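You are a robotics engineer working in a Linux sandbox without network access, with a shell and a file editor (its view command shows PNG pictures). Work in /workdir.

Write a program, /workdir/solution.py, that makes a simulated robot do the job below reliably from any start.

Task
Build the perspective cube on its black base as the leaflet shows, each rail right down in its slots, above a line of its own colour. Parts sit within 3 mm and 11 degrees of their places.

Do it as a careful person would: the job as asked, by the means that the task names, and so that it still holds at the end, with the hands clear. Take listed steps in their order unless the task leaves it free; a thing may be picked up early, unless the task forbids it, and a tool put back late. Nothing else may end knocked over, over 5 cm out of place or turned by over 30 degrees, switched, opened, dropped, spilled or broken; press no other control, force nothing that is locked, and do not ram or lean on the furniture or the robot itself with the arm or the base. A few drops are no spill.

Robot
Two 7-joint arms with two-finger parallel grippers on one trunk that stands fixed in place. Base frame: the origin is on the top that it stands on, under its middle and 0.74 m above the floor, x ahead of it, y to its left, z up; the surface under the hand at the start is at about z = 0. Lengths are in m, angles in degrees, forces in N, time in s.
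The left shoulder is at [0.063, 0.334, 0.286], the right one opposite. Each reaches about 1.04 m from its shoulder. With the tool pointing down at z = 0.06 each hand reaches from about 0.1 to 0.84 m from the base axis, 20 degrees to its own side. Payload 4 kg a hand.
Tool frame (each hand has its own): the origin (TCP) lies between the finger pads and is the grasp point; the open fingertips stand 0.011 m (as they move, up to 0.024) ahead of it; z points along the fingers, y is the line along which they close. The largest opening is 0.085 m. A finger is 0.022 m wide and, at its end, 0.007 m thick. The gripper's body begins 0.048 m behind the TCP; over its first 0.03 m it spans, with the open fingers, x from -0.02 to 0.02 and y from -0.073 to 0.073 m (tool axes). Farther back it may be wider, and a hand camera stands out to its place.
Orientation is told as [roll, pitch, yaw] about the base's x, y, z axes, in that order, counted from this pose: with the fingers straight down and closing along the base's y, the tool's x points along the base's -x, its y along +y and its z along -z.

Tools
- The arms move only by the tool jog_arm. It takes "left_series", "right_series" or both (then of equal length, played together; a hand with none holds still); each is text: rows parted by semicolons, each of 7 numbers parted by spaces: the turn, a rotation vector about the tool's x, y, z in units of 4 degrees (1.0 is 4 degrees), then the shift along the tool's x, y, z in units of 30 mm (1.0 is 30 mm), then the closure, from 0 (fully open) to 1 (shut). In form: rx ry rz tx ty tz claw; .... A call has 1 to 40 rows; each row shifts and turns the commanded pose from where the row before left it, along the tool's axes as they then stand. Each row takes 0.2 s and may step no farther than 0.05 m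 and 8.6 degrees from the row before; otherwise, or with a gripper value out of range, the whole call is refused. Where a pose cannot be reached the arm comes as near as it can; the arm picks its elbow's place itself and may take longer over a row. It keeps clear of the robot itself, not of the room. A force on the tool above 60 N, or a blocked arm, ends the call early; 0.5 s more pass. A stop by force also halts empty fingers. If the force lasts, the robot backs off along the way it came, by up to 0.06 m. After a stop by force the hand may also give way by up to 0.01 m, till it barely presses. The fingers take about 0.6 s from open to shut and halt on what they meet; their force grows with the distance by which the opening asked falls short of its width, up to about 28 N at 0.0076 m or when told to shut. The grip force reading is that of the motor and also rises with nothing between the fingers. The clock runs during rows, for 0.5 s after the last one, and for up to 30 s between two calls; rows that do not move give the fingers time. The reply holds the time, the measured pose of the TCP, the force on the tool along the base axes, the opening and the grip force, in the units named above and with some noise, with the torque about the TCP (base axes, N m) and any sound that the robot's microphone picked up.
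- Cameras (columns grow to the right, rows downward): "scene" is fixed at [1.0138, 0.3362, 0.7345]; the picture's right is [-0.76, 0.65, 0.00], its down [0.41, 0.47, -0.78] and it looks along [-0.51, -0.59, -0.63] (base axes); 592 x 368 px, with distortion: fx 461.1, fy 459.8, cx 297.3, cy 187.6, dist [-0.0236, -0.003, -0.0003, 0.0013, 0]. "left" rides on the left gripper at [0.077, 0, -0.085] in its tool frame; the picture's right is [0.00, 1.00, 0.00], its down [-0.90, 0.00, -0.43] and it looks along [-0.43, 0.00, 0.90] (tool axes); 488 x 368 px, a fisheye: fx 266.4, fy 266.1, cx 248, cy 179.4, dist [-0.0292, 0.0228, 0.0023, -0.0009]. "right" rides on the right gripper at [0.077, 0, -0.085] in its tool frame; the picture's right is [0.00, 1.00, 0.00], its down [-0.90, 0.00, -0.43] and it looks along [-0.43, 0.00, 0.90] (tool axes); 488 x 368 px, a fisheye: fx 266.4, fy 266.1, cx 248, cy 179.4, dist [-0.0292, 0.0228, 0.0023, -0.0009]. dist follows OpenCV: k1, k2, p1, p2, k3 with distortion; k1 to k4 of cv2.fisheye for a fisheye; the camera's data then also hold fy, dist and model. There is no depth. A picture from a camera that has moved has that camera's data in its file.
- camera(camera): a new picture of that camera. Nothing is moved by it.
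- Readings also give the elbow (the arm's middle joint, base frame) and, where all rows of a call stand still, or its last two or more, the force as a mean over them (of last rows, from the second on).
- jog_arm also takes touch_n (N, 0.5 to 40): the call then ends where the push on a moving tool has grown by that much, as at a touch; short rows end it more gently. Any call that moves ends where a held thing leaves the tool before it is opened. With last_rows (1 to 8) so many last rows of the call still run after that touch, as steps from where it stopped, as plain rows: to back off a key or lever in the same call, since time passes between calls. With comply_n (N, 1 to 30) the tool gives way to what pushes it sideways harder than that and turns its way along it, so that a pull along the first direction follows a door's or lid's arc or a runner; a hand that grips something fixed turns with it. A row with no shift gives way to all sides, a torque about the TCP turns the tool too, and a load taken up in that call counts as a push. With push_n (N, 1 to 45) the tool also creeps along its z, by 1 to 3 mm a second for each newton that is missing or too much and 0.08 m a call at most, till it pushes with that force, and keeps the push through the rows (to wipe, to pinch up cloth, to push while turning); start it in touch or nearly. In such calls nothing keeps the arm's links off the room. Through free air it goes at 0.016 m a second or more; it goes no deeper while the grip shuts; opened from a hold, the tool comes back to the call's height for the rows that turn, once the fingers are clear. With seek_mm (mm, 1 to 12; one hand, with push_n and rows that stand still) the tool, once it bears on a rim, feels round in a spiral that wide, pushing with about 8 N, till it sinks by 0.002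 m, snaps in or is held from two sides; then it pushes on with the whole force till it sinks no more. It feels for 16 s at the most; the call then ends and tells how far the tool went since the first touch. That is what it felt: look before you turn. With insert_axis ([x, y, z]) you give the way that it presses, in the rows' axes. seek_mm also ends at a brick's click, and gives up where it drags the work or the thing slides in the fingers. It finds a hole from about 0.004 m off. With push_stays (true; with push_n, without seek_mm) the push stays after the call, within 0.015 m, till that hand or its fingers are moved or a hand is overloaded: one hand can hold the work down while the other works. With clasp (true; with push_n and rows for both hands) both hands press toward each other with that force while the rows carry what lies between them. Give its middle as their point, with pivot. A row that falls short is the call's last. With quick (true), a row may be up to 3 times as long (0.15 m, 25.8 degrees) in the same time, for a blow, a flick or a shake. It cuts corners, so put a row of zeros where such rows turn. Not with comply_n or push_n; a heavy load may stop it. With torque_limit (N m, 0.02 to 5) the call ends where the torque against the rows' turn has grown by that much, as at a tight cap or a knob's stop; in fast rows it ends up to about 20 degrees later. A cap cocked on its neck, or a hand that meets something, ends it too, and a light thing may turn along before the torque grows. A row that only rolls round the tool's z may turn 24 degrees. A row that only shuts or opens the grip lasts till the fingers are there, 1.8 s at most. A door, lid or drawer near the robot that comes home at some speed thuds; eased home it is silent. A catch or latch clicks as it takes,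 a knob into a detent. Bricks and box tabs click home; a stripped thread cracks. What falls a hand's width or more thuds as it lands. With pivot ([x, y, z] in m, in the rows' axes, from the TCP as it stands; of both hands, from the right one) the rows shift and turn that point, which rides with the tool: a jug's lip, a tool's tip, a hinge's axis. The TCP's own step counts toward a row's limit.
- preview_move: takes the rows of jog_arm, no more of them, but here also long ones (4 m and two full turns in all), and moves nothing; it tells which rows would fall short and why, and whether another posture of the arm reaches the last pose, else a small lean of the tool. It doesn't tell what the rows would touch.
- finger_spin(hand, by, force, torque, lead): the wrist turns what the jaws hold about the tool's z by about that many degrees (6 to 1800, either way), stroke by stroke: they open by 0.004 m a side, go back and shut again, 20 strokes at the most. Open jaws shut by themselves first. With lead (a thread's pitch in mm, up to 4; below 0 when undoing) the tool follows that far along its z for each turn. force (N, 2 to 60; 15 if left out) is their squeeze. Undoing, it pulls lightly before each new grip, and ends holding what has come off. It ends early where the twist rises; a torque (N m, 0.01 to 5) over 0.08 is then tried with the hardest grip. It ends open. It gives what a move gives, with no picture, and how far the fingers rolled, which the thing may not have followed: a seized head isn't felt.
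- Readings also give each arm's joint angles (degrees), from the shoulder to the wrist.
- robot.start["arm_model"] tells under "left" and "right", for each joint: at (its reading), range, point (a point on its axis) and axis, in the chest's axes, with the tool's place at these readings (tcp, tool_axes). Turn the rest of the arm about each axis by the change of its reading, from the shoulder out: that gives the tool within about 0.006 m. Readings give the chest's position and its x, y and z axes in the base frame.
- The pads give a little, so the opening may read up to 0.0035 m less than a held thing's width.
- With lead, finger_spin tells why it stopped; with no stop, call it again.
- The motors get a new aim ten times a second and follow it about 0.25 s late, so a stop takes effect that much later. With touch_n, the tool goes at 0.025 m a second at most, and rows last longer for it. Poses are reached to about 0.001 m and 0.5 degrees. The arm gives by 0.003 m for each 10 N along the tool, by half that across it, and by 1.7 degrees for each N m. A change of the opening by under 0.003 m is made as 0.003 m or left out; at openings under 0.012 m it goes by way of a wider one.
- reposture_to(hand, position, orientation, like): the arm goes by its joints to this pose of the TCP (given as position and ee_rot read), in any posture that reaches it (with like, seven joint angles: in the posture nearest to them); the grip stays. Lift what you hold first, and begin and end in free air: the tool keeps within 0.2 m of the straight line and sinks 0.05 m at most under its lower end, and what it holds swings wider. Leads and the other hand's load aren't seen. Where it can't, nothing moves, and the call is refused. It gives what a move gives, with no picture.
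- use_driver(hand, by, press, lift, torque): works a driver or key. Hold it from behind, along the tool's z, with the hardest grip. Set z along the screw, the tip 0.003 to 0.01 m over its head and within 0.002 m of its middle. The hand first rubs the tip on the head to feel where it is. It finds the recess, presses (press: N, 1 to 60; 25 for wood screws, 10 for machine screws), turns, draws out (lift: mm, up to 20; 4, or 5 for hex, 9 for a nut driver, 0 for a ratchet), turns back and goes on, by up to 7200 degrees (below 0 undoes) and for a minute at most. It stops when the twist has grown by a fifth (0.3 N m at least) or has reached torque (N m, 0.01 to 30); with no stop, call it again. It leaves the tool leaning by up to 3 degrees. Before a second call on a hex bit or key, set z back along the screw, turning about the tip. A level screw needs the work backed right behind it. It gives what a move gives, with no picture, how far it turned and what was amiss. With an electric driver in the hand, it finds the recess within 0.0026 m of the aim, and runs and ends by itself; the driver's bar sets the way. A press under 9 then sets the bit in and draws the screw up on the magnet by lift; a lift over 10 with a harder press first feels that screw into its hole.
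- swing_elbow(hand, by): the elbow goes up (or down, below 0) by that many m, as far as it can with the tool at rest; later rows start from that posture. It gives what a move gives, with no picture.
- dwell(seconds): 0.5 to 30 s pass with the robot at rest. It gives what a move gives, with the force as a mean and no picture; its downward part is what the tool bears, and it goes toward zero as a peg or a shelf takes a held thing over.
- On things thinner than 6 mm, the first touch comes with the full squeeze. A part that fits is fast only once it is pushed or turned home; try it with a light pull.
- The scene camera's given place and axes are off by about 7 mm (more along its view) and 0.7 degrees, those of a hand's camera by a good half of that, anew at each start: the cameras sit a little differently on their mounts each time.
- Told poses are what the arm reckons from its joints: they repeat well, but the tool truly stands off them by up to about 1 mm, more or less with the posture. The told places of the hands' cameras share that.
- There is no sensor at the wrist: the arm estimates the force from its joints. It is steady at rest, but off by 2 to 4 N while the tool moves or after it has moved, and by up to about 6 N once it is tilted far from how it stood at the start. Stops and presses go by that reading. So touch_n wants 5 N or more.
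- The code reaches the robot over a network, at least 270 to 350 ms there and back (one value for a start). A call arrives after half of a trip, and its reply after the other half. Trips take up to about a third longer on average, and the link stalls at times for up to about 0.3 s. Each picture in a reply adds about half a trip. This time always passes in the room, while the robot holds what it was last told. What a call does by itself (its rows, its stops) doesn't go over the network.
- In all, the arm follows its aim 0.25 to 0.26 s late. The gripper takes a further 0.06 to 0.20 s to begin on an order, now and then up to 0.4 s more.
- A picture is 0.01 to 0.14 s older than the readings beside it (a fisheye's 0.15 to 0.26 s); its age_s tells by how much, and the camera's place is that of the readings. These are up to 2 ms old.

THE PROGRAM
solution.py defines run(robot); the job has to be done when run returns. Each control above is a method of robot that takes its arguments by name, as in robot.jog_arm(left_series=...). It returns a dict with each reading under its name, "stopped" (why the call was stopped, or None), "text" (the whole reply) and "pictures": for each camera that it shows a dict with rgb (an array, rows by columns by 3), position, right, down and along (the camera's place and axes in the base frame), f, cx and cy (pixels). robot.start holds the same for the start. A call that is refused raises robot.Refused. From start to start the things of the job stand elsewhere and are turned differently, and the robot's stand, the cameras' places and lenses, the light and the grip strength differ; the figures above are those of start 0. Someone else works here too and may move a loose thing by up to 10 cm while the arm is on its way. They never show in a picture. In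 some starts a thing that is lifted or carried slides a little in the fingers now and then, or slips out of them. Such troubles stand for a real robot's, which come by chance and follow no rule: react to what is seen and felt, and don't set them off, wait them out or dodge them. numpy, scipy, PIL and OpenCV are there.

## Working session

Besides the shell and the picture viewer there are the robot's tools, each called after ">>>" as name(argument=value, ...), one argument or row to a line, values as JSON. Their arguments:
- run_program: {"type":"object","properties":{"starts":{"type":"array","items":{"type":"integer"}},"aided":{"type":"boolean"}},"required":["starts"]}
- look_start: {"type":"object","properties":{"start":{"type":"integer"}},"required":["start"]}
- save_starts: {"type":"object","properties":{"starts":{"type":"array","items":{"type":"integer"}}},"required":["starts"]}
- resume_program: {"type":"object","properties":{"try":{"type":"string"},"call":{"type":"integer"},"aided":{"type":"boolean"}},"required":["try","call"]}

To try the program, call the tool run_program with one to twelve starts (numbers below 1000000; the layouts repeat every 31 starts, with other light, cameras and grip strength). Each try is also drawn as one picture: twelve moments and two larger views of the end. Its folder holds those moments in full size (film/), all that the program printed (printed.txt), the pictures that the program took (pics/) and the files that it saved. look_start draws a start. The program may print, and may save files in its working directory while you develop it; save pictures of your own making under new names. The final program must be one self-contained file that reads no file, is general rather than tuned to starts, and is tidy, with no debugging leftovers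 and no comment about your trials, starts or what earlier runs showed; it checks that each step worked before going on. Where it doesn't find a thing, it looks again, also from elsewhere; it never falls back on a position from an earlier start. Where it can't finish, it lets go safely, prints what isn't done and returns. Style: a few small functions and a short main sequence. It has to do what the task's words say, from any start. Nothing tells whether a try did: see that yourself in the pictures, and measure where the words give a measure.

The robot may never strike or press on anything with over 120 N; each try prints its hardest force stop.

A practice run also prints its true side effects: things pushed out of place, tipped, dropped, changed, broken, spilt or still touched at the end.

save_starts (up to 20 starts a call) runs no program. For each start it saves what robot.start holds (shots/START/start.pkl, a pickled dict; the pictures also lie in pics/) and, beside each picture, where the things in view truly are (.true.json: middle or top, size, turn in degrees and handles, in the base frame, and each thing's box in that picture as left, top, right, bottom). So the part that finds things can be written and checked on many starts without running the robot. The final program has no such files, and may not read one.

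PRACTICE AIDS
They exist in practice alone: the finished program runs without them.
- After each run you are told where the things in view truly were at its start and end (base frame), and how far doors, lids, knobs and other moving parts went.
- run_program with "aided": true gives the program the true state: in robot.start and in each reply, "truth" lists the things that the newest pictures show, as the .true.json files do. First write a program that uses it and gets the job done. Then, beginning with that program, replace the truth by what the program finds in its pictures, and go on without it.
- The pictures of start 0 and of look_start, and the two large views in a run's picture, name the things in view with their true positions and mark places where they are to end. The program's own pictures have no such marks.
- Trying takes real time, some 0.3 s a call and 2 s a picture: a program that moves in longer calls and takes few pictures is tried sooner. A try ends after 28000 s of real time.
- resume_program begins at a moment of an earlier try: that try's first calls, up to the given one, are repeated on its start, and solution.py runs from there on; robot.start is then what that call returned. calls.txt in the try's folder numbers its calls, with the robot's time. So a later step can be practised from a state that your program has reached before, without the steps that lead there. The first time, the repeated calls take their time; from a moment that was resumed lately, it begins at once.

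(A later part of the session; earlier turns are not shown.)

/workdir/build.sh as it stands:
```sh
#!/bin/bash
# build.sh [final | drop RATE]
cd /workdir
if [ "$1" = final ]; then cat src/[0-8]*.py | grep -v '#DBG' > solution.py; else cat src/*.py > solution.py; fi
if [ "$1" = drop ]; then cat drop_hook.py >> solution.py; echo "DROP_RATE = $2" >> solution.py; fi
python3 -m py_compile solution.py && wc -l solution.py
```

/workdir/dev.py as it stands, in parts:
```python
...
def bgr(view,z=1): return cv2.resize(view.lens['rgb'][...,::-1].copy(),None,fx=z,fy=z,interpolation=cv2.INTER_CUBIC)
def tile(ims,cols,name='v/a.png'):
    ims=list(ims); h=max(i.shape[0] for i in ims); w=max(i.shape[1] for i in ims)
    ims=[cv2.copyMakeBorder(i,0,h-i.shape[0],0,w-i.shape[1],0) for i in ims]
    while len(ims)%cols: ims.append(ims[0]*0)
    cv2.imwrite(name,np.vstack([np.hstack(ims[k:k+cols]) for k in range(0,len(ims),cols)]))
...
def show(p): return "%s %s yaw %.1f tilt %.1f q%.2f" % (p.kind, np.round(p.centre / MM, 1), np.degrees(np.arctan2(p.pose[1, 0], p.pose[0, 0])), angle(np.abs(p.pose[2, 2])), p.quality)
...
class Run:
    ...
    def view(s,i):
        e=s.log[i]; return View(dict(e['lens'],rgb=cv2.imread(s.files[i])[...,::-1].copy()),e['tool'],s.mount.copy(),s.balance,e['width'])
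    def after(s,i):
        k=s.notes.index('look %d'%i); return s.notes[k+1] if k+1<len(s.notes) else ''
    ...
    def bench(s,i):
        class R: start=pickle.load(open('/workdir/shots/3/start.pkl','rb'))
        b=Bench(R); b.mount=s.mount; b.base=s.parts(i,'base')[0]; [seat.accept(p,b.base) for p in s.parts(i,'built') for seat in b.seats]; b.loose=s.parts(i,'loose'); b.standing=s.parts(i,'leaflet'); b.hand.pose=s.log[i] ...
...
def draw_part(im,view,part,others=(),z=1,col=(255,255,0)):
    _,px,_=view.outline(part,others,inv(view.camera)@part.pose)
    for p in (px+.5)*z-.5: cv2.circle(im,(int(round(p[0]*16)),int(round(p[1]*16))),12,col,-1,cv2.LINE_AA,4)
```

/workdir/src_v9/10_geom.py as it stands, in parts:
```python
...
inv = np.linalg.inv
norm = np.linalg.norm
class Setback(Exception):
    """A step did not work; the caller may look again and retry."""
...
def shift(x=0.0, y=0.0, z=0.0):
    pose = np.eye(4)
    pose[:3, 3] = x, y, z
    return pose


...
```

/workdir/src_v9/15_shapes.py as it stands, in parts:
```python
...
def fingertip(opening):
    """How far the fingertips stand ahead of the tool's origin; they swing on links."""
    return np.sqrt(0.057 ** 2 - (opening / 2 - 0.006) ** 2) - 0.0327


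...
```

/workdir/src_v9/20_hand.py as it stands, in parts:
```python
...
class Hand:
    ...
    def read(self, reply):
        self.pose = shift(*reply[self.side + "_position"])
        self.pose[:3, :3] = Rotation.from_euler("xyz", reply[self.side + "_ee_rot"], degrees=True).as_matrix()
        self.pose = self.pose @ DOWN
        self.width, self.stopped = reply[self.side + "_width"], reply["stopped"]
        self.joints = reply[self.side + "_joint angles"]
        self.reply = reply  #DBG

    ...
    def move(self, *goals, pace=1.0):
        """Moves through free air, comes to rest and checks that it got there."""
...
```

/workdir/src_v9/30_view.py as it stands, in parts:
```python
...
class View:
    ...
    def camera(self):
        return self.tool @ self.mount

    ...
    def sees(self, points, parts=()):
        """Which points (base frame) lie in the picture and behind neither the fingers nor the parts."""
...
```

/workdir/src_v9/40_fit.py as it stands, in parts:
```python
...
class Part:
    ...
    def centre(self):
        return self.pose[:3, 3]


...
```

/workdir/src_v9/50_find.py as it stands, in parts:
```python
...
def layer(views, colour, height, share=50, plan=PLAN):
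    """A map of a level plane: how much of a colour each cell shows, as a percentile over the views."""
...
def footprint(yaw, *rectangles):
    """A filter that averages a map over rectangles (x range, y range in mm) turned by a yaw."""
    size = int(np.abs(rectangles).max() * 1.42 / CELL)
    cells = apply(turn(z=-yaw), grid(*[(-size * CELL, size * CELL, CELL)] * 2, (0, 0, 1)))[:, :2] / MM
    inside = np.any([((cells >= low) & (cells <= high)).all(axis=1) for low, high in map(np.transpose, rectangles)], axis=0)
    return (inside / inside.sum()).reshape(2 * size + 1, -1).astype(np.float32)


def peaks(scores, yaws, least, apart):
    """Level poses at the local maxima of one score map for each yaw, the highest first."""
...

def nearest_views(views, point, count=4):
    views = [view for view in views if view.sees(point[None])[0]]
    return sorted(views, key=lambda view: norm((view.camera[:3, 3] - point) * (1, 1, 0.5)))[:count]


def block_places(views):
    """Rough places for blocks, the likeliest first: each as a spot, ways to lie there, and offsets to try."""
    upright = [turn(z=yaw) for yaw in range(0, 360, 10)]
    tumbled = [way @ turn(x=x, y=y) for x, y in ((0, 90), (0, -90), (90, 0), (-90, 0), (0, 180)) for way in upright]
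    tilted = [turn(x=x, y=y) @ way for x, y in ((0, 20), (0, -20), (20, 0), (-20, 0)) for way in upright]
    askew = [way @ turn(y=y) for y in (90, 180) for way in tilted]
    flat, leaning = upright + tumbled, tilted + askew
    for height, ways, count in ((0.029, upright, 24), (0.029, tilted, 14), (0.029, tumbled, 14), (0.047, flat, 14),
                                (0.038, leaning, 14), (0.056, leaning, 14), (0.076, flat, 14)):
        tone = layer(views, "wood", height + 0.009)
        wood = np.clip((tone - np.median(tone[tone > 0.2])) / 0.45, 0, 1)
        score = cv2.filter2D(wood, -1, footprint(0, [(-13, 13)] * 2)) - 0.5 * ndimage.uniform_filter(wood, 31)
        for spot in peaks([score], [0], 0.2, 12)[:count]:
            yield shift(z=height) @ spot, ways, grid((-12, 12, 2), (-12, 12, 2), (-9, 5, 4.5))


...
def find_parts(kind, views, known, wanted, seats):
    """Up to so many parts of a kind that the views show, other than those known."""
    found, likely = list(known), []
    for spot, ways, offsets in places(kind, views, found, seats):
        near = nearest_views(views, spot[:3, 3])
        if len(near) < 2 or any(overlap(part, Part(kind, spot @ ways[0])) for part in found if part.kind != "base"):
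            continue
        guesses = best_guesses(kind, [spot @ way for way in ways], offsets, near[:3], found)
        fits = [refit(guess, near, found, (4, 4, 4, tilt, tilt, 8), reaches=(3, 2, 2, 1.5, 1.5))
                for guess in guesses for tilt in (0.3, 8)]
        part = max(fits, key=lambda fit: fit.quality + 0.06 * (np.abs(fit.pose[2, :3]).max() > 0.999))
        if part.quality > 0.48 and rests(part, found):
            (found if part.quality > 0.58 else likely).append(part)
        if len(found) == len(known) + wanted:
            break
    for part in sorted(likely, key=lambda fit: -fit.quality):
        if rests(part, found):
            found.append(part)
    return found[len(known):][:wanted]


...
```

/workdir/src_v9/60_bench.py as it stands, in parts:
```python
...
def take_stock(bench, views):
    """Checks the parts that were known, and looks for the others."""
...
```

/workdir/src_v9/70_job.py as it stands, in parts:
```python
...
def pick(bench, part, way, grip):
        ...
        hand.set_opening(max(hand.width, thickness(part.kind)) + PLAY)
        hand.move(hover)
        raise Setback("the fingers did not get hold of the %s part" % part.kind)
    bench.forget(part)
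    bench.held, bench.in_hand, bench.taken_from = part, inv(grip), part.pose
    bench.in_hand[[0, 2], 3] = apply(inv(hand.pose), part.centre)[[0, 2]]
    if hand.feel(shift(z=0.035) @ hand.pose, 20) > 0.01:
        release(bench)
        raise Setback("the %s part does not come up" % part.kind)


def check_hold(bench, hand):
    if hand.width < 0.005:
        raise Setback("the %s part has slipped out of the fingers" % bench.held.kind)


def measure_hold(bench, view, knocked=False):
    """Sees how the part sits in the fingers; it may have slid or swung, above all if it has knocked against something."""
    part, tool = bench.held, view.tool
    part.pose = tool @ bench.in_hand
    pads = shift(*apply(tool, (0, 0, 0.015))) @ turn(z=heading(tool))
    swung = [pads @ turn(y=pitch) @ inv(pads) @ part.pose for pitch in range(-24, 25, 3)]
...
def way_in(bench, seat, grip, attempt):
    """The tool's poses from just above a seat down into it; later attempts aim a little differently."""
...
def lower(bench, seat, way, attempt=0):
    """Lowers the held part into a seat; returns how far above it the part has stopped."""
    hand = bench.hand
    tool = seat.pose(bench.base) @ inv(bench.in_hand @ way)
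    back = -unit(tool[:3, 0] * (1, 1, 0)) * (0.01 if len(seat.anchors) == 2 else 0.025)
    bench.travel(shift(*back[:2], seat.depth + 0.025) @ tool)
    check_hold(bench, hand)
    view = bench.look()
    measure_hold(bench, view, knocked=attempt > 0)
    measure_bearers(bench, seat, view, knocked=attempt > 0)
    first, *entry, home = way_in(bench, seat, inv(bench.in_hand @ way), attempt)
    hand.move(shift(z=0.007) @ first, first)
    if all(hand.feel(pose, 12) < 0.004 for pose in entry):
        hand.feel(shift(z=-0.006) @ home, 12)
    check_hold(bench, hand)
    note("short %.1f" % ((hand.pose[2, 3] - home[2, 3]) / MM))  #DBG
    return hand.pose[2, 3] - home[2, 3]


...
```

```bash
cd /workdir && cat > t60.py <<'EOF'
exec(open('dev.py').read())
import os
for name in sorted(glob.glob('runs/033_*'))+sorted(glob.glob('runs/032_*')):
    R=Run(name[5:]); V=[R.view(i) for i in range(10)]
    T={tuple(np.round(t['centre'],2)):np.array(t['centre']) for e in R.log[:10] for t in e['truth'] if t['name']=='corner block'}
    out=[]
    light=np.log(layer(V,'light',0.049)+1e-3)
    # a dark spot, lighter all round
    pit=ndimage.grey_closing(light,size=(7,7))-light
    lines=np.min([ndimage.grey_closing(light,footprint=f) for f in (np.ones((1,9)),np.ones((9,1)),np.eye(7),np.eye(7)[::-1])],axis=0)-light
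    for sc in (pit,lines):
        P=peaks([ndimage.uniform_filter(sc*(light>0),3)],[0],0.08,9)
        out.append((len(P),[next((k for k,p in enumerate(P) if norm((p[:3,3]-c)[:2])<0.011),None) for c in T.values()]))
    print(name,*out)
EOF
OMP_NUM_THREADS=1 python3 t60.py
```

```text
runs/033_start160 (394, [1, 4, 7, 12, 0, 3, 11, 29]) (156, [1, 4, 2, 5, 0, 3, 6, 11])
runs/033_start161 (395, [2, 4, 5, 1, 7, 9, 3, 0]) (126, [8, 4, 3, 2, 7, 5, 1, 0])
runs/033_start162 (306, [9, 4, 10, 0, 3, 2, 5, 8]) (92, [6, 7, 5, 0, 1, 2, 3, 8])
runs/033_start163 (370, [3, 5, 2, 6, 0, 1, 4, 24]) (126, [3, 5, 4, 6, 0, 1, 2, 7])
runs/033_start164 (397, [4, 6, 2, 9, 0, 3, 1, 5]) (121, [4, 5, 1, 7, 0, 6, 2, 3])
runs/033_start165 (375, [1, 3, 5, 7, 2, 0, 4, 27]) (102, [0, 3, 5, 6, 2, 1, 4, 14])
runs/033_start166 (355, [1, 0, 4, 5, 2, 8, 3, 47]) (132, [3, 0, 4, 5, 1, 7, 2, 19])
runs/033_start167 (387, [3, 0, 5, 7, 2, 4, 1, 39]) (131, [0, 1, 5, 6, 2, 4, 3, 11])
runs/033_start168 (382, [12, 0, 9, 37, 1, 3, 4, 5]) (149, [5, 0, 6, 14, 1, 4, 2, 3])
runs/033_start169 (368, [5, 4, 3, 43, 7, 1, 2, 6]) (134, [6, 1, 0, 46, 4, 2, 5, 7])
runs/033_start170 (305, [0, 4, 3, 1, 2, 5, 6, 22]) (81, [0, 4, 3, 1, 2, 6, 5, 15])
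runs/033_start171 (396, [0, 5, 1, 8, 6, 3, 4, 17]) (110, [0, 5, 1, 6, 4, 2, 3, 15])
runs/032_start152 (364, [13, 12, 8, 10, 4, 2, 1, 15]) (120, [9, 6, 4, 8, 3, 2, 1, 10])
runs/032_start153 (423, [4, 0, 2, 5, 1, 7, 3, 9]) (150, [5, 0, 2, 4, 1, 6, 3, 8])
runs/032_start154 (408, [1, 6, 2, 14, 4, 9, 3, 44]) (134, [0, 5, 3, 8, 6, 4, 2, 16])
runs/032_start155 (375, [9, 7, 6, 15, 1, 2, 18, 12]) (135, [3, 5, 4, 8, 0, 2, 9, 7])
runs/032_start156 (396, [3, 0, 11, 49, 2, 5, 4, 48]) (113, [2, 0, 5, 31, 1, 7, 3, 23])
runs/032_start157 (412, [4, 7, 3, 5, 0, 2, 6, 1]) (125, [1, 7, 3, 4, 0, 6, 5, 2])
```

```bash
cd /workdir && python3 - <<'EOF'
import re
p='src/50_find.py'; s=open(p).read()
s=s.replace('''def nearest_views(views, point, count=4):
    views = [view for view in views if view.sees(point[None])[0]]
    return sorted(views, key=lambda view: norm((view.camera[:3, 3] - point) * (1, 1, 0.5)))[:count]

''','''def nearest_views(views, point, screens=()):
    views = [view for view in views if view.sees(point[None], screens)[0]]
    return sorted(views, key=lambda view: norm((view.camera[:3, 3] - point) * (1, 1, 0.5)))[:4]


def wooden_spots(views, height):
    """Where blocks whose middles are at a height would show by their warm tone."""
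    tone = layer(views, "wood", height + 0.009)
    wood = np.clip((tone - np.median(tone[tone > 0.2])) / 0.45, 0, 1)
    score = cv2.filter2D(wood, -1, footprint(0, [(-13, 13)] * 2)) - 0.5 * ndimage.uniform_filter(wood, 31)
    return peaks([score], [0], 0.2, 12)


def hollow_spots(views, height):
    """Where they would show by their dark holes, which bright light does not wash out."""
    light = np.log1p(layer(views, "light", height + 0.02))
    lines = np.ones((1, 9)), np.ones((9, 1)), np.eye(7), np.eye(7)[::-1]
    around = np.min([ndimage.grey_closing(light, footprint=line) for line in lines], axis=0)
    return peaks([ndimage.uniform_filter((around - light) * (light > 0), 3)], [0], 0.08, 9)

''')
a=s.index('    for height, ways, count in ((0.029, upright, 24)'); b=s.index('            yield shift(z=height) @ spot, ways')
s=s[:a]+'''    for spots, height, ways, count in ((wooden_spots, 0.029, upright, 24), (hollow_spots, 0.029, flat, 14),
                                       (wooden_spots, 0.029, tilted, 14), (wooden_spots, 0.029, tumbled, 14),
                                       (wooden_spots, 0.047, flat, 14), (wooden_spots, 0.038, leaning, 14),
                                       (wooden_spots, 0.056, leaning, 14), (wooden_spots, 0.076, flat, 14)):
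        for spot in spots(views, height)[:count]:
'''+s[b:]
s=s.replace('''        near = nearest_views(views, spot[:3, 3])
''','''        near = nearest_views(views, spot[:3, 3], [part for part in known if part.kind == "leaflet"])
''')
open(p,'w').write(s)

p='src/70_job.py'; s=open(p).read()
s=s.replace('''        raise Setback("the %s part does not come up" % part.kind)


def check_hold(bench, hand):
    if hand.width < 0.005:
        raise Setback("the %s part has slipped out of the fingers" % bench.held.kind)
''','''        raise Setback("the %s part does not come up" % part.kind)
    check_hold(bench, hand)


def check_hold(bench, hand):
    """Tells by the opening whether the part is still held; a post may have slid down until it hangs by its tenon."""
    if hand.width < 0.005:
        raise Setback("the %s part has slipped out of the fingers" % bench.held.kind)
    if bench.held.kind == "blue" and hand.width < 0.014:
        down = -np.sign((hand.pose @ bench.in_hand)[2, 2]) * bench.in_hand[:3, 2]
        hanging = (bench.in_hand[:3, 3] - (0, 0, fingertip(hand.width))) @ down
        bench.in_hand = shift(*max(0.065 - hanging, 0) * down) @ bench.in_hand
''')
s=s.replace('''    first, *entry, home = way_in(bench, seat, inv(bench.in_hand @ way), attempt)
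    hand.move(shift(z=0.007) @ first, first)
''','''    *entry, home = way_in(bench, seat, inv(bench.in_hand @ way), attempt)
    hand.move(shift(z=0.018) @ entry[0])
''')
open(p,'w').write(s)
EOF
grep -n "nearest_views" src/*.py | cut -c1-150
cat > t61.py <<'EOF'
exec(open('dev.py').read())
def keep(*a): pass
R=Run('033_start165')
for i0 in (0,15,102,146,176,208,258):
    j=i0
    while i0 and not R.after(j+9).startswith('base again'): j+=1
    b=R.bench(j if j else 15); V=[R.view(i) for i in range(j,j+10)]
    b.loose=[p for p in b.loose if j and p.centre[0]>0.08]
    t=time.time(); take_stock(b,V)
    print(j,len(b.built),[show(p)[6:] for p in b.loose if p.kind=='block'],'%.0fs'%(time.time()-t),flush=True)
R=Run('033_start164')
def note(*a): print(*a)
for i in (40,41):
    b=R.bench(i); k,ih=R.log[i]['held']; b.held=Part(k,np.eye(4)); b.in_hand=ih; b.hand.width=R.log[i]['width']; print(ih[:3,3]); check_hold(b,b.hand); print(b.in_hand[:3,3]); measure_hold(b,R.view(i))
EOF
OMP_NUM_THREADS=1 python3 t61.py
```

```text
src/50_find.py:50:def nearest_views(views, point, screens=()):
src/50_find.py:156:        near = nearest_views(views, spot[:3, 3], [part for part in known if part.kind == "leaflet"])
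src/60_bench.py:153:    near, others = nearest_views(views, part.centre), [other for other in bench.parts if other is not part]
src/60_bench.py:181:        turn_right_way(part, nearest_views(views, part.centre), [bench.base] + parts)
0 0 ['[131.5 -84.1  26.9] yaw -140.1 tilt 14.6 q0.64', '[ 195.  -682.    29.3] yaw 173.9 tilt 0.0 q0.77', '[ 434.8 -682.    29.1] yaw -90.3 tilt 0.0 q0.75', '[ 281.  -709.1   29.4] yaw 91.0 tilt 0.0 q0.74', '[ 370.  -677.8   29. ] yaw -154.1 tilt 0.0 q0.76', '[354.4  47.7  28.3] yaw -86.5 tilt 0.0 q0.66', '[434.6  47.8  28.2] yaw -2.3 tilt 0.0 q0.71', '[278.7  71.8  28.7] yaw 130.8 tilt 0.0 q0.67'] 76s
15 0 ['[131.6 -84.5  27.2] yaw -139.5 tilt 15.6 q0.68', '[ 195.  -682.    29.2] yaw 174.1 tilt 0.0 q0.74', '[ 434.4 -681.8   28.8] yaw -90.1 tilt 0.0 q0.75', '[ 280.8 -709.    29.2] yaw 91.5 tilt 0.0 q0.78', '[ 369.6 -678.    28.7] yaw -154.6 tilt 0.0 q0.72', '[354.4  47.7  27.6] yaw -86.2 tilt 0.0 q0.71', '[434.5  47.8  28.3] yaw -2.8 tilt 0.0 q0.68', '[278.6  71.8  28. ] yaw 130.2 tilt 0.0 q0.64'] 26s
102 15 ['[278.7  71.5  28.6] yaw 131.5 tilt 0.0 q0.66'] 17s
155 14 ['[ 281.  -709.8   28.9] yaw 180.0 tilt 0.0 q0.72', '[278.5  71.9  28.4] yaw 131.3 tilt 0.0 q0.60'] 14s
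178 15 ['[278.8  71.9  28.2] yaw 131.1 tilt 0.0 q0.64'] 16s
217 14 ['[444.3 -81.7  28.9] yaw -0.0 tilt 0.0 q0.66', '[278.6  71.8  28.6] yaw 131.4 tilt 0.0 q0.69'] 15s
266 15 ['[278.9  71.5  28.5] yaw 131.4 tilt 0.0 q0.67'] 15s
[-0.   -0.    0.05]
[-0.    0.    0.09]
hold q0.40 (0.20) slid [-29.93   0.06  -5.53] [ -0.01 -23.72  -0.17] 
[-0.   -0.    0.05]
[-0.    0.    0.09]
hold q0.57 (0.38) slid [-11.67  -1.61   0.73] [ 1.07 -9.28  0.01] 
```

```bash
cd /workdir && cat > t62.py <<'EOF'
exec(open('dev.py').read())
R=Run('033_start164'); ims=[]
def note(*a): print(*a)
for i in (40,41):
    b=R.bench(i); k,ih=R.log[i]['held']; b.held=Part(k,np.eye(4)); b.in_hand=ih; b.hand.width=R.log[i]['width']; check_hold(b,b.hand); v=R.view(i); measure_hold(b,v)
    a=bgr(v,3); c=a.copy(); draw_part(c,v,b.held,z=3); ims+=[a[250:850,500:1000],c[250:850,500:1000]]
tile(ims,4)
EOF
OMP_NUM_THREADS=1 python3 t62.py
```

```text
hold q0.40 (0.20) slid [-29.93   0.06  -5.53] [ -0.01 -23.72  -0.17] 
hold q0.57 (0.38) slid [-11.67  -1.61   0.73] [ 1.07 -9.28  0.01] 
```

View /workdir/v/a.png

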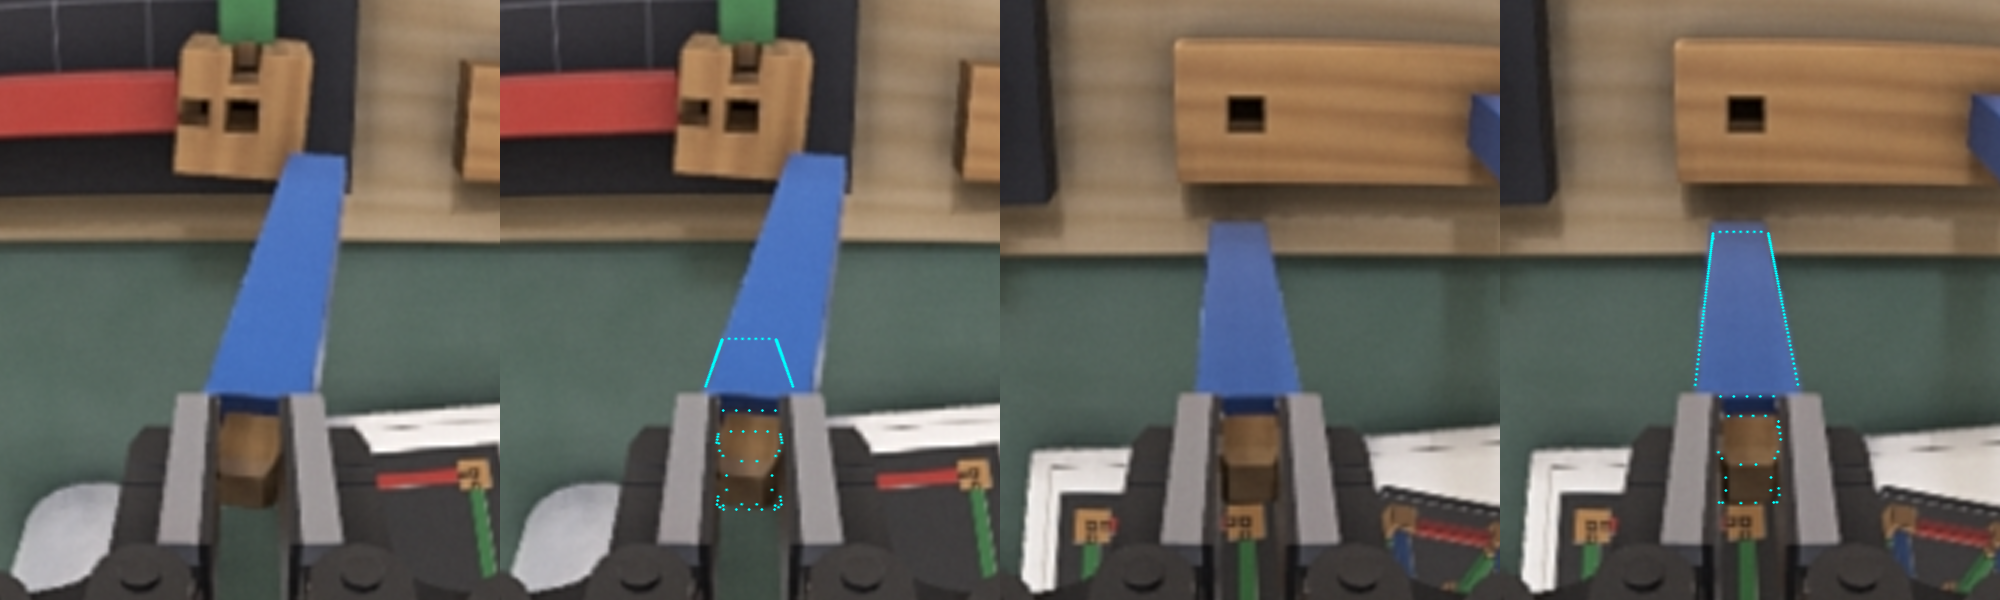

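```bash
cd /workdir && ./build.sh && rm -rf src_v10 && cp -r src src_v10
```

```text
1441 solution.py
```

>>> run_program(
  starts=[164,165,172,173,174,175,176,177],
  aided=true,
)

```text
start 164: the program ran to its end; ended at 1141 s after 468 calls; force stops 0; side effects: none; picture: runs/034_start164/film.png
truly, at the start (base frame, m): corner block middle [0.552, -0.701, 0.029], turned 82.0 degrees; corner block middle [0.475, -0.682, 0.029], turned 153.0 degrees; corner block middle [0.411, -0.707, 0.029], turned -89.0 degrees; corner block middle [0.295, -0.682, 0.029], turned 174.0 degrees; corner block middle [0.575, 0.072, 0.029], turned -14.0 degrees; corner block middle [0.479, 0.051, 0.029], turned 59.0 degrees; corner block middle [0.352, 0.063, 0.029], turned 89.0 degrees; corner block middle [0.256, 0.053, 0.029], turned -108.0 degrees; red rail middle [0.545, -0.552, 0.018], turned -89.0 degrees; red rail middle [0.49, -0.552, 0.018], turned -92.0 degrees; red rail middle [0.435, -0.552, 0.018], turned -88.0 degrees; red rail middle [0.38, -0.552, 0.018], turned -91.0 degrees; green rail middle [0.545, -0.082, 0.018], turned -89.0 degrees; green rail middle [0.49, -0.082, 0.018], turned -92.0 degrees; green rail middle [0.435, -0.082, 0.018], turned -88.0 degrees; green rail middle [0.38, -0.082, 0.018], turned -91.0 degrees
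truly, at the end (base frame, m): corner block middle [0.474, -0.403, 0.217], turned 90.0 degrees; corner block middle [0.475, -0.403, 0.047], turned 90.0 degrees; corner block middle [0.305, -0.403, 0.047], turned 0.0 degrees; corner block middle [0.305, -0.403, 0.217], turned 0.0 degrees; corner block middle [0.475, -0.233, 0.217], turned -180.0 degrees; corner block middle [0.475, -0.233, 0.047], turned 180.0 degrees; corner block middle [0.305, -0.233, 0.217], turned -90.0 degrees; corner block middle [0.305, -0.233, 0.047], turned -90.0 degrees; red rail middle [0.475, -0.318, 0.217], turned -90.0 degrees; red rail middle [0.475, -0.318, 0.047], turned 90.0 degrees; red rail middle [0.305, -0.318, 0.047], turned 90.0 degrees; red rail middle [0.305, -0.319, 0.217], turned 90.0 degrees; green rail middle [0.391, -0.234, 0.217], turned 180.0 degrees; green rail middle [0.39, -0.233, 0.047], turned -180.0 degrees; green rail middle [0.39, -0.403, 0.047], turned -180.0 degrees; green rail middle [0.39, -0.403, 0.217], turned 0.0 degrees
Setback: the arm did not get there (stopped in row 10 (right hand): the held thing left the tool; the commanded pose is now the measured one)
Not done: nothing

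start 165: the program ran to its end; ended at 1153 s after 470 calls; force stops 0; side effects: none; picture: runs/034_start165/film.png
truly, at the start (base frame, m): corner block middle [0.435, -0.682, 0.029], turned -90.0 degrees; corner block middle [0.37, -0.678, 0.029], turned -154.0 degrees; corner block middle [0.281, -0.709, 0.029], turned 91.0 degrees; corner block middle [0.195, -0.682, 0.029], turned 174.0 degrees; corner block middle [0.435, 0.048, 0.029], turned -2.0 degrees; corner block middle [0.355, 0.048, 0.029], turned -86.0 degrees; corner block middle [0.279, 0.072, 0.029], turned 131.0 degrees; corner block middle [0.132, -0.084, 0.028], turned -138.0 degrees; red rail middle [0.445, -0.552, 0.018], turned -89.0 degrees; red rail middle [0.39, -0.552, 0.018], turned -92.0 degrees; red rail middle [0.335, -0.552, 0.018], turned -88.0 degrees; red rail middle [0.28, -0.552, 0.018], turned -91.0 degrees; green rail middle [0.445, -0.082, 0.018], turned -89.0 degrees; green rail middle [0.39, -0.082, 0.018], turned -92.0 degrees; green rail middle [0.335, -0.082, 0.018], turned -88.0 degrees; green rail middle [0.28, -0.082, 0.018], turned -91.0 degrees
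truly, at the end (base frame, m): corner block middle [0.375, -0.403, 0.047], turned 90.0 degrees; corner block middle [0.205, -0.402, 0.047], turned 0.0 degrees; corner block middle [0.375, -0.403, 0.217], turned 90.0 degrees; corner block middle [0.204, -0.403, 0.217], turned 0.0 degrees; corner block middle [0.205, -0.232, 0.047], turned -90.0 degrees; corner block middle [0.375, -0.232, 0.047], turned -180.0 degrees; corner block middle [0.376, -0.232, 0.217], turned -180.0 degrees; corner block middle [0.205, -0.232, 0.217], turned -90.0 degrees; red rail middle [0.205, -0.317, 0.047], turned 90.0 degrees; red rail middle [0.375, -0.317, 0.047], turned 90.0 degrees; red rail middle [0.376, -0.317, 0.217], turned -90.0 degrees; red rail middle [0.204, -0.317, 0.217], turned 90.0 degrees; green rail middle [0.29, -0.232, 0.047], turned -180.0 degrees; green rail middle [0.29, -0.403, 0.047], turned 0.0 degrees; green rail middle [0.291, -0.403, 0.217], turned 180.0 degrees; green rail middle [0.292, -0.232, 0.217], turned -180.0 degrees
Setback: the fingers did not get hold of the block part
Not done: nothing

start 172: the program ran to its end; ended at 1207 s after 484 calls; force stops 0; side effects: none; picture: runs/034_start172/film.png
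truly, at the start (base frame, m): corner block middle [0.451, -0.681, 0.029], turned 24.0 degrees; corner block middle [0.355, -0.682, 0.029], turned 5.0 degrees; corner block middle [0.289, -0.701, 0.029], turned -84.0 degrees; corner block middle [0.218, -0.69, 0.029], turned -109.0 degrees; corner block middle [0.478, 0.051, 0.029], turned 7.0 degrees; corner block middle [0.334, 0.075, 0.029], turned 72.0 degrees; corner block middle [0.267, 0.055, 0.029], turned -177.0 degrees; corner block middle [0.15, -0.085, 0.029], turned -97.0 degrees; red rail middle [0.445, -0.552, 0.018], turned -89.0 degrees; red rail middle [0.39, -0.552, 0.018], turned -92.0 degrees; red rail middle [0.335, -0.552, 0.018], turned -88.0 degrees; red rail middle [0.28, -0.552, 0.018], turned -91.0 degrees; green rail middle [0.445, -0.082, 0.018], turned -89.0 degrees; green rail middle [0.39, -0.082, 0.018], turned -92.0 degrees; green rail middle [0.335, -0.082, 0.018], turned -88.0 degrees; green rail middle [0.28, -0.082, 0.018], turned -91.0 degrees
truly, at the end (base frame, m): corner block middle [0.207, -0.403, 0.047], turned 0.0 degrees; corner block middle [0.377, -0.403, 0.047], turned 90.0 degrees; corner block middle [0.206, -0.232, 0.047], turned -90.0 degrees; corner block middle [0.207, -0.404, 0.217], turned 0.0 degrees; corner block middle [0.376, -0.232, 0.047], turned -180.0 degrees; corner block middle [0.377, -0.232, 0.217], turned -180.0 degrees; corner block middle [0.377, -0.403, 0.217], turned 90.0 degrees; corner block middle [0.207, -0.232, 0.217], turned -90.0 degrees; red rail middle [0.377, -0.317, 0.047], turned -90.0 degrees; red rail middle [0.377, -0.318, 0.217], turned -90.0 degrees; red rail middle [0.206, -0.317, 0.047], turned 90.0 degrees; red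 rail middle [0.207, -0.319, 0.217], turned 90.0 degrees; green rail middle [0.291, -0.232, 0.047], turned -180.0 degrees; green rail middle [0.292, -0.403, 0.047], turned 0.0 degrees; green rail middle [0.293, -0.404, 0.217], turned -180.0 degrees; green rail middle [0.292, -0.232, 0.217], turned 0.0 degrees
Setback: the arm did not get there (stopped in row 4 (right hand): the held thing left the tool; the commanded pose is now the measured one)
Not done: nothing

start 173: the program ran to its end; ended at 1194 s after 467 calls; force stops 0; side effects: none; picture: runs/034_start173/film.png
truly, at the start (base frame, m): corner block middle [0.49, -0.64, 0.029], turned -51.0 degrees; corner block middle [0.386, -0.617, 0.029], turned -32.0 degrees; corner block middle [0.325, -0.632, 0.029], turned 93.0 degrees; corner block middle [0.245, -0.632, 0.029], turned 174.0 degrees; corner block middle [0.497, 0.089, 0.029], turned -83.0 degrees; corner block middle [0.388, 0.096, 0.029], turned -8.0 degrees; corner block middle [0.325, 0.098, 0.029], turned -175.0 degrees; corner block middle [0.179, 0.127, 0.026], turned -82.0 degrees; red rail middle [0.495, -0.502, 0.018], turned -89.0 degrees; red rail middle [0.44, -0.502, 0.018], turned -92.0 degrees; red rail middle [0.385, -0.502, 0.018], turned -88.0 degrees; red rail middle [0.33, -0.502, 0.018], turned -91.0 degrees; green rail middle [0.495, -0.032, 0.018], turned -89.0 degrees; green rail middle [0.44, -0.032, 0.018], turned -92.0 degrees; green rail middle [0.385, -0.032, 0.018], turned -88.0 degrees; green rail middle [0.33, -0.032, 0.018], turned -91.0 degrees
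truly, at the end (base frame, m): corner block middle [0.255, -0.352, 0.047], turned 0.0 degrees; corner block middle [0.255, -0.353, 0.217], turned 0.0 degrees; corner block middle [0.425, -0.352, 0.047], turned 90.0 degrees; corner block middle [0.426, -0.353, 0.217], turned 90.0 degrees; corner block middle [0.425, -0.182, 0.047], turned -180.0 degrees; corner block middle [0.426, -0.181, 0.217], turned -180.0 degrees; corner block middle [0.255, -0.182, 0.047], turned -90.0 degrees; corner block middle [0.255, -0.181, 0.217], turned -90.0 degrees; red rail middle [0.426, -0.267, 0.217], turned 90.0 degrees; red rail middle [0.425, -0.267, 0.047], turned 90.0 degrees; red rail middle [0.255, -0.266, 0.047], turned 90.0 degrees; red rail middle [0.255, -0.267, 0.217], turned 90.0 degrees; green rail middle [0.341, -0.181, 0.217], turned 0.0 degrees; green rail middle [0.339, -0.182, 0.047], turned 0.0 degrees; green rail middle [0.34, -0.352, 0.047], turned 0.0 degrees; green rail middle [0.341, -0.353, 0.217], turned 180.0 degrees
Setback: the block part has slipped out of the fingers
Not done: nothing

start 174: the program ran to its end; ended at 1085 s after 440 calls; force stops 0; side effects: none; picture: runs/034_start174/film.png
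truly, at the start (base frame, m): corner block middle [0.596, -0.672, 0.026], turned -21.0 degrees; corner block middle [0.512, -0.666, 0.029], turned -119.0 degrees; corner block middle [0.229, -0.708, 0.026], turned -86.0 degrees; corner block middle [0.295, -0.682, 0.029], turned 174.0 degrees; corner block middle [0.479, 0.067, 0.029], turned 98.0 degrees; corner block middle [0.408, 0.049, 0.029], turned 110.0 degrees; corner block middle [0.342, 0.048, 0.029], turned -20.0 degrees; corner block middle [0.264, 0.079, 0.029], turned 92.0 degrees; red rail middle [0.545, -0.552, 0.018], turned -89.0 degrees; red rail middle [0.49, -0.552, 0.018], turned -92.0 degrees; red rail middle [0.435, -0.552, 0.018], turned -88.0 degrees; red rail middle [0.38, -0.552, 0.018], turned -91.0 degrees; green rail middle [0.545, -0.082, 0.018], turned -89.0 degrees; green rail middle [0.49, -0.082, 0.018], turned -92.0 degrees; green rail middle [0.435, -0.082, 0.018], turned -88.0 degrees; green rail middle [0.38, -0.082, 0.018], turned -91.0 degrees
truly, at the end (base frame, m): corner block middle [0.306, -0.233, 0.217], turned -90.0 degrees; corner block middle [0.305, -0.403, 0.047], turned 0.0 degrees; corner block middle [0.476, -0.234, 0.217], turned -180.0 degrees; corner block middle [0.306, -0.404, 0.217], turned 0.0 degrees; corner block middle [0.476, -0.233, 0.047], turned -180.0 degrees; corner block middle [0.476, -0.403, 0.047], turned 90.0 degrees; corner block middle [0.305, -0.233, 0.047], turned -90.0 degrees; corner block middle [0.477, -0.404, 0.217], turned 90.0 degrees; red rail middle [0.477, -0.319, 0.217], turned 90.0 degrees; red rail middle [0.305, -0.319, 0.047], turned -90.0 degrees; red rail middle [0.476, -0.319, 0.047], turned 90.0 degrees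; red rail middle [0.306, -0.32, 0.217], turned 90.0 degrees; green rail middle [0.392, -0.233, 0.217], turned -180.0 degrees; green rail middle [0.391, -0.233, 0.047], turned 180.0 degrees; green rail middle [0.391, -0.403, 0.047], turned 0.0 degrees; green rail middle [0.392, -0.404, 0.217], turned 0.0 degrees
Not done: nothing

start 175: the program ran to its end; ended at 1619 s after 638 calls; force stops 0; side effects: none; picture: runs/034_start175/film.png
truly, at the start (base frame, m): corner block middle [0.574, -0.702, 0.029], turned 80.0 degrees; corner block middle [0.455, -0.682, 0.029], turned 5.0 degrees; corner block middle [0.375, -0.682, 0.029], turned 93.0 degrees; corner block middle [0.227, -0.691, 0.026], turned 142.0 degrees; corner block middle [0.535, 0.048, 0.029], turned -2.0 degrees; corner block middle [0.43, 0.033, 0.029], turned -3.0 degrees; corner block middle [0.326, 0.013, 0.029], turned -91.0 degrees; corner block middle [0.243, -0.002, 0.029], turned -57.0 degrees; red rail middle [0.545, -0.552, 0.018], turned -89.0 degrees; red rail middle [0.49, -0.552, 0.018], turned -92.0 degrees; red rail middle [0.435, -0.552, 0.018], turned -88.0 degrees; red rail middle [0.38, -0.552, 0.018], turned -91.0 degrees; green rail middle [0.545, -0.082, 0.018], turned -89.0 degrees; green rail middle [0.49, -0.082, 0.018], turned -92.0 degrees; green rail middle [0.435, -0.082, 0.018], turned -88.0 degrees; green rail middle [0.38, -0.082, 0.018], turned -91.0 degrees
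truly, at the end (base frame, m): corner block middle [0.306, -0.404, 0.217], turned 0.0 degrees; corner block middle [0.475, -0.403, 0.047], turned 90.0 degrees; corner block middle [0.305, -0.403, 0.047], turned 0.0 degrees; corner block middle [0.305, -0.232, 0.217], turned -90.0 degrees; corner block middle [0.305, -0.232, 0.047], turned -90.0 degrees; corner block middle [0.475, -0.233, 0.047], turned 180.0 degrees; corner block middle [0.476, -0.233, 0.217], turned -180.0 degrees; corner block middle [0.476, -0.403, 0.217], turned 90.0 degrees; red rail middle [0.475, -0.318, 0.047], turned 90.0 degrees; red rail middle [0.476, -0.318, 0.217], turned -90.0 degrees; red rail middle [0.305, -0.317, 0.047], turned 90.0 degrees; red rail middle [0.306, -0.318, 0.217], turned -90.0 degrees; green rail middle [0.39, -0.232, 0.217], turned 0.0 degrees; green rail middle [0.391, -0.232, 0.047], turned 180.0 degrees; green rail middle [0.39, -0.403, 0.047], turned 180.0 degrees; green rail middle [0.391, -0.404, 0.217], turned 0.0 degrees
Setback: the block part has slipped out of the fingers
Setback: the arm did not get there (stopped in row 22 (right hand): the held thing left the tool; the commanded pose is now the measured one)
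Setback: the block part lies otherwise than it seemed
Setback: the block part lies otherwise than it seemed
Setback: the arm did not get there (stopped in row 6 (right hand): the held thing left the tool; the commanded pose is now the measured one)
Not done: nothing

start 176: the program ran to its end; ended at 1243 s after 473 calls; force stops 0; side effects: none; picture: runs/034_start176/film.png
truly, at the start (base frame, m): corner block middle [0.414, -0.669, 0.029], turned -72.0 degrees; corner block middle [0.34, -0.705, 0.029], turned -65.0 degrees; corner block middle [0.273, -0.703, 0.029], turned 45.0 degrees; corner block middle [0.195, -0.682, 0.029], turned 174.0 degrees; corner block middle [0.472, 0.042, 0.029], turned 102.0 degrees; corner block middle [0.355, 0.048, 0.029], turned -86.0 degrees; corner block middle [0.257, 0.055, 0.029], turned -168.0 degrees; corner block middle [0.324, 0.164, 0.02], turned 96.0 degrees; red rail middle [0.445, -0.552, 0.018], turned -89.0 degrees; red rail middle [0.39, -0.552, 0.018], turned -92.0 degrees; red rail middle [0.335, -0.552, 0.018], turned -88.0 degrees; red rail middle [0.28, -0.552, 0.018], turned -91.0 degrees; green rail middle [0.445, -0.082, 0.018], turned -89.0 degrees; green rail middle [0.39, -0.082, 0.018], turned -92.0 degrees; green rail middle [0.335, -0.082, 0.018], turned -88.0 degrees; green rail middle [0.28, -0.082, 0.018], turned -91.0 degrees
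truly, at the end (base frame, m): corner block middle [0.376, -0.402, 0.047], turned 90.0 degrees; corner block middle [0.377, -0.402, 0.217], turned 90.0 degrees; corner block middle [0.207, -0.232, 0.217], turned -90.0 degrees; corner block middle [0.207, -0.403, 0.217], turned 0.0 degrees; corner block middle [0.206, -0.402, 0.047], turned 0.0 degrees; corner block middle [0.376, -0.232, 0.047], turned -180.0 degrees; corner block middle [0.376, -0.231, 0.217], turned -180.0 degrees; corner block middle [0.206, -0.232, 0.047], turned -90.0 degrees; red rail middle [0.376, -0.318, 0.047], turned 90.0 degrees; red rail middle [0.206, -0.317, 0.047], turned 90.0 degrees; red rail middle [0.377, -0.316, 0.217], turned 90.0 degrees; red rail middle [0.207, -0.317, 0.217], turned 90.0 degrees; green rail middle [0.291, -0.232, 0.047], turned -180.0 degrees; green rail middle [0.291, -0.402, 0.047], turned 0.0 degrees; green rail middle [0.292, -0.402, 0.217], turned -180.0 degrees; green rail middle [0.292, -0.232, 0.217], turned 0.0 degrees
Setback: the fingers did not get hold of the block part
Not done: nothing

start 177: the program ran to its end; ended at 1103 s after 434 calls; force stops 0; side effects: none; picture: runs/034_start177/film.png
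truly, at the start (base frame, m): corner block middle [0.485, -0.632, 0.029], turned -90.0 degrees; corner block middle [0.425, -0.654, 0.029], turned 157.0 degrees; corner block middle [0.356, -0.623, 0.029], turned -10.0 degrees; corner block middle [0.245, -0.632, 0.029], turned 174.0 degrees; corner block middle [0.463, 0.101, 0.029], turned 101.0 degrees; corner block middle [0.392, 0.097, 0.029], turned 61.0 degrees; corner block middle [0.325, 0.098, 0.029], turned -175.0 degrees; corner block middle [0.204, 0.216, 0.02], turned -119.0 degrees; red rail middle [0.495, -0.502, 0.018], turned -89.0 degrees; red rail middle [0.44, -0.502, 0.018], turned -92.0 degrees; red rail middle [0.385, -0.502, 0.018], turned -88.0 degrees; red rail middle [0.33, -0.502, 0.018], turned -91.0 degrees; green rail middle [0.495, -0.032, 0.018], turned -89.0 degrees; green rail middle [0.44, -0.032, 0.018], turned -92.0 degrees; green rail middle [0.385, -0.032, 0.018], turned -88.0 degrees; green rail middle [0.33, -0.032, 0.018], turned -91.0 degrees
truly, at the end (base frame, m): corner block middle [0.425, -0.352, 0.217], turned 90.0 degrees; corner block middle [0.256, -0.182, 0.217], turned -90.0 degrees; corner block middle [0.255, -0.352, 0.047], turned 0.0 degrees; corner block middle [0.256, -0.352, 0.217], turned 0.0 degrees; corner block middle [0.425, -0.182, 0.047], turned 180.0 degrees; corner block middle [0.425, -0.352, 0.047], turned 90.0 degrees; corner block middle [0.255, -0.182, 0.047], turned -90.0 degrees; corner block middle [0.425, -0.182, 0.217], turned 180.0 degrees; red rail middle [0.425, -0.267, 0.217], turned -90.0 degrees; red rail middle [0.425, -0.267, 0.047], turned 90.0 degrees; red rail middle [0.254, -0.268, 0.047], turned 90.0 degrees;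 red rail middle [0.256, -0.266, 0.217], turned 90.0 degrees; green rail middle [0.341, -0.182, 0.217], turned -180.0 degrees; green rail middle [0.34, -0.182, 0.047], turned -180.0 degrees; green rail middle [0.34, -0.352, 0.047], turned -180.0 degrees; green rail middle [0.34, -0.352, 0.217], turned -180.0 degrees
Not done: nothing
```

```bash
cd /workdir; cat ev2.sh; for r in runs/034_* ; do echo "$r shorts: $(grep '^short' $r/notes.txt | awk '{printf "%s ", $2}')"; done; for r in runs/033_* ; do echo -n "$(grep '^short' $r/notes.txt | awk '$2>3{n++} END{print n+0}') "; done; echo; python3 - <<'EOF'
import re,glob
for r in sorted(glob.glob('/workdir/runs/034_*')):
    F=[sum(float(x)**2 for x in m.split(','))**.5 for m in re.findall(r' F \[([^\]]*)\]',open(r+'/notes.txt').read())]
    print(r[-3:],'max force read %.0f'%max(F))
EOF
```

```text
#!/bin/bash
for r in "$@"; do echo "#### $r"; grep "^=====\|DROPPED\|SETBACK\|^short\|^drag\|^rearr\|^ROLL" runs/$r/notes.txt | sed 's/  */ /g' | awk '/=====/{if(f)print line; line=substr($0,7); f=0; next} /DROPPED|SETBACK|drag|rearr/{f=1} {line=line" | "substr($0,1,66)} END{if(f)print line}' | uniq -c | sed 's/^ *//'; done
runs/034_start164 shorts: -0.9 -0.5 -0.8 -1.0 -0.9 -0.8 -0.9 -1.5 -1.2 -0.6 -0.4 -0.9 -1.0 -1.2 -1.0 -1.3 -1.2 -1.1 -1.4 -1.5 
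runs/034_start165 shorts: -0.4 -0.5 -0.7 -0.3 -0.6 -0.6 -1.2 -0.5 -1.0 -0.1 -1.1 -0.5 -0.9 -0.4 -0.7 -0.6 -1.3 -1.2 -1.8 -1.1 
runs/034_start172 shorts: 0.1 -0.1 0.1 -0.2 -0.5 -0.4 -1.1 -0.5 0.4 13.6 -0.2 1.0 0.0 -0.1 -0.4 -0.4 -0.3 -0.4 -0.1 -0.9 -0.8 
runs/034_start173 shorts: -0.3 0.2 -0.4 -0.3 -0.8 -1.0 -1.2 -1.1 -0.6 -0.4 -0.7 -0.3 -0.5 -0.4 -0.4 -0.2 -1.1 -0.6 -2.0 -1.2 
runs/034_start174 shorts: -0.1 -0.2 -0.2 -0.2 -2.4 -2.0 -1.8 -2.0 -0.7 -0.4 0.3 -0.7 -0.2 -0.6 -0.4 -0.7 -2.6 -1.8 -2.8 -2.0 
runs/034_start175 shorts: -0.6 -0.2 -0.8 -0.5 -0.6 -0.6 -1.0 -0.6 -0.8 -0.6 0.2 -0.2 -0.6 -0.6 -0.8 -0.7 -0.2 -1.3 -0.4 -1.1 -0.2 
runs/034_start176 shorts: 0.1 0.2 0.5 0.2 -0.3 -0.2 -0.9 -0.3 -0.5 0.3 -0.1 0.4 -0.0 -0.1 0.0 0.3 -0.5 -0.2 -1.0 -1.0 
runs/034_start177 shorts: -0.6 -0.5 -0.5 -0.7 -0.8 -0.2 -1.5 -0.7 -1.3 -0.7 -0.9 -0.7 -0.7 -0.8 -0.8 -0.6 -1.1 -0.6 -1.9 -1.3 
0 0 0 0 1 0 0 0 0 0 0 0 
164 max force read 13
165 max force read 8
172 max force read 12
173 max force read 13
174 max force read 11
175 max force read 11
176 max force read 4
177 max force read 14
```

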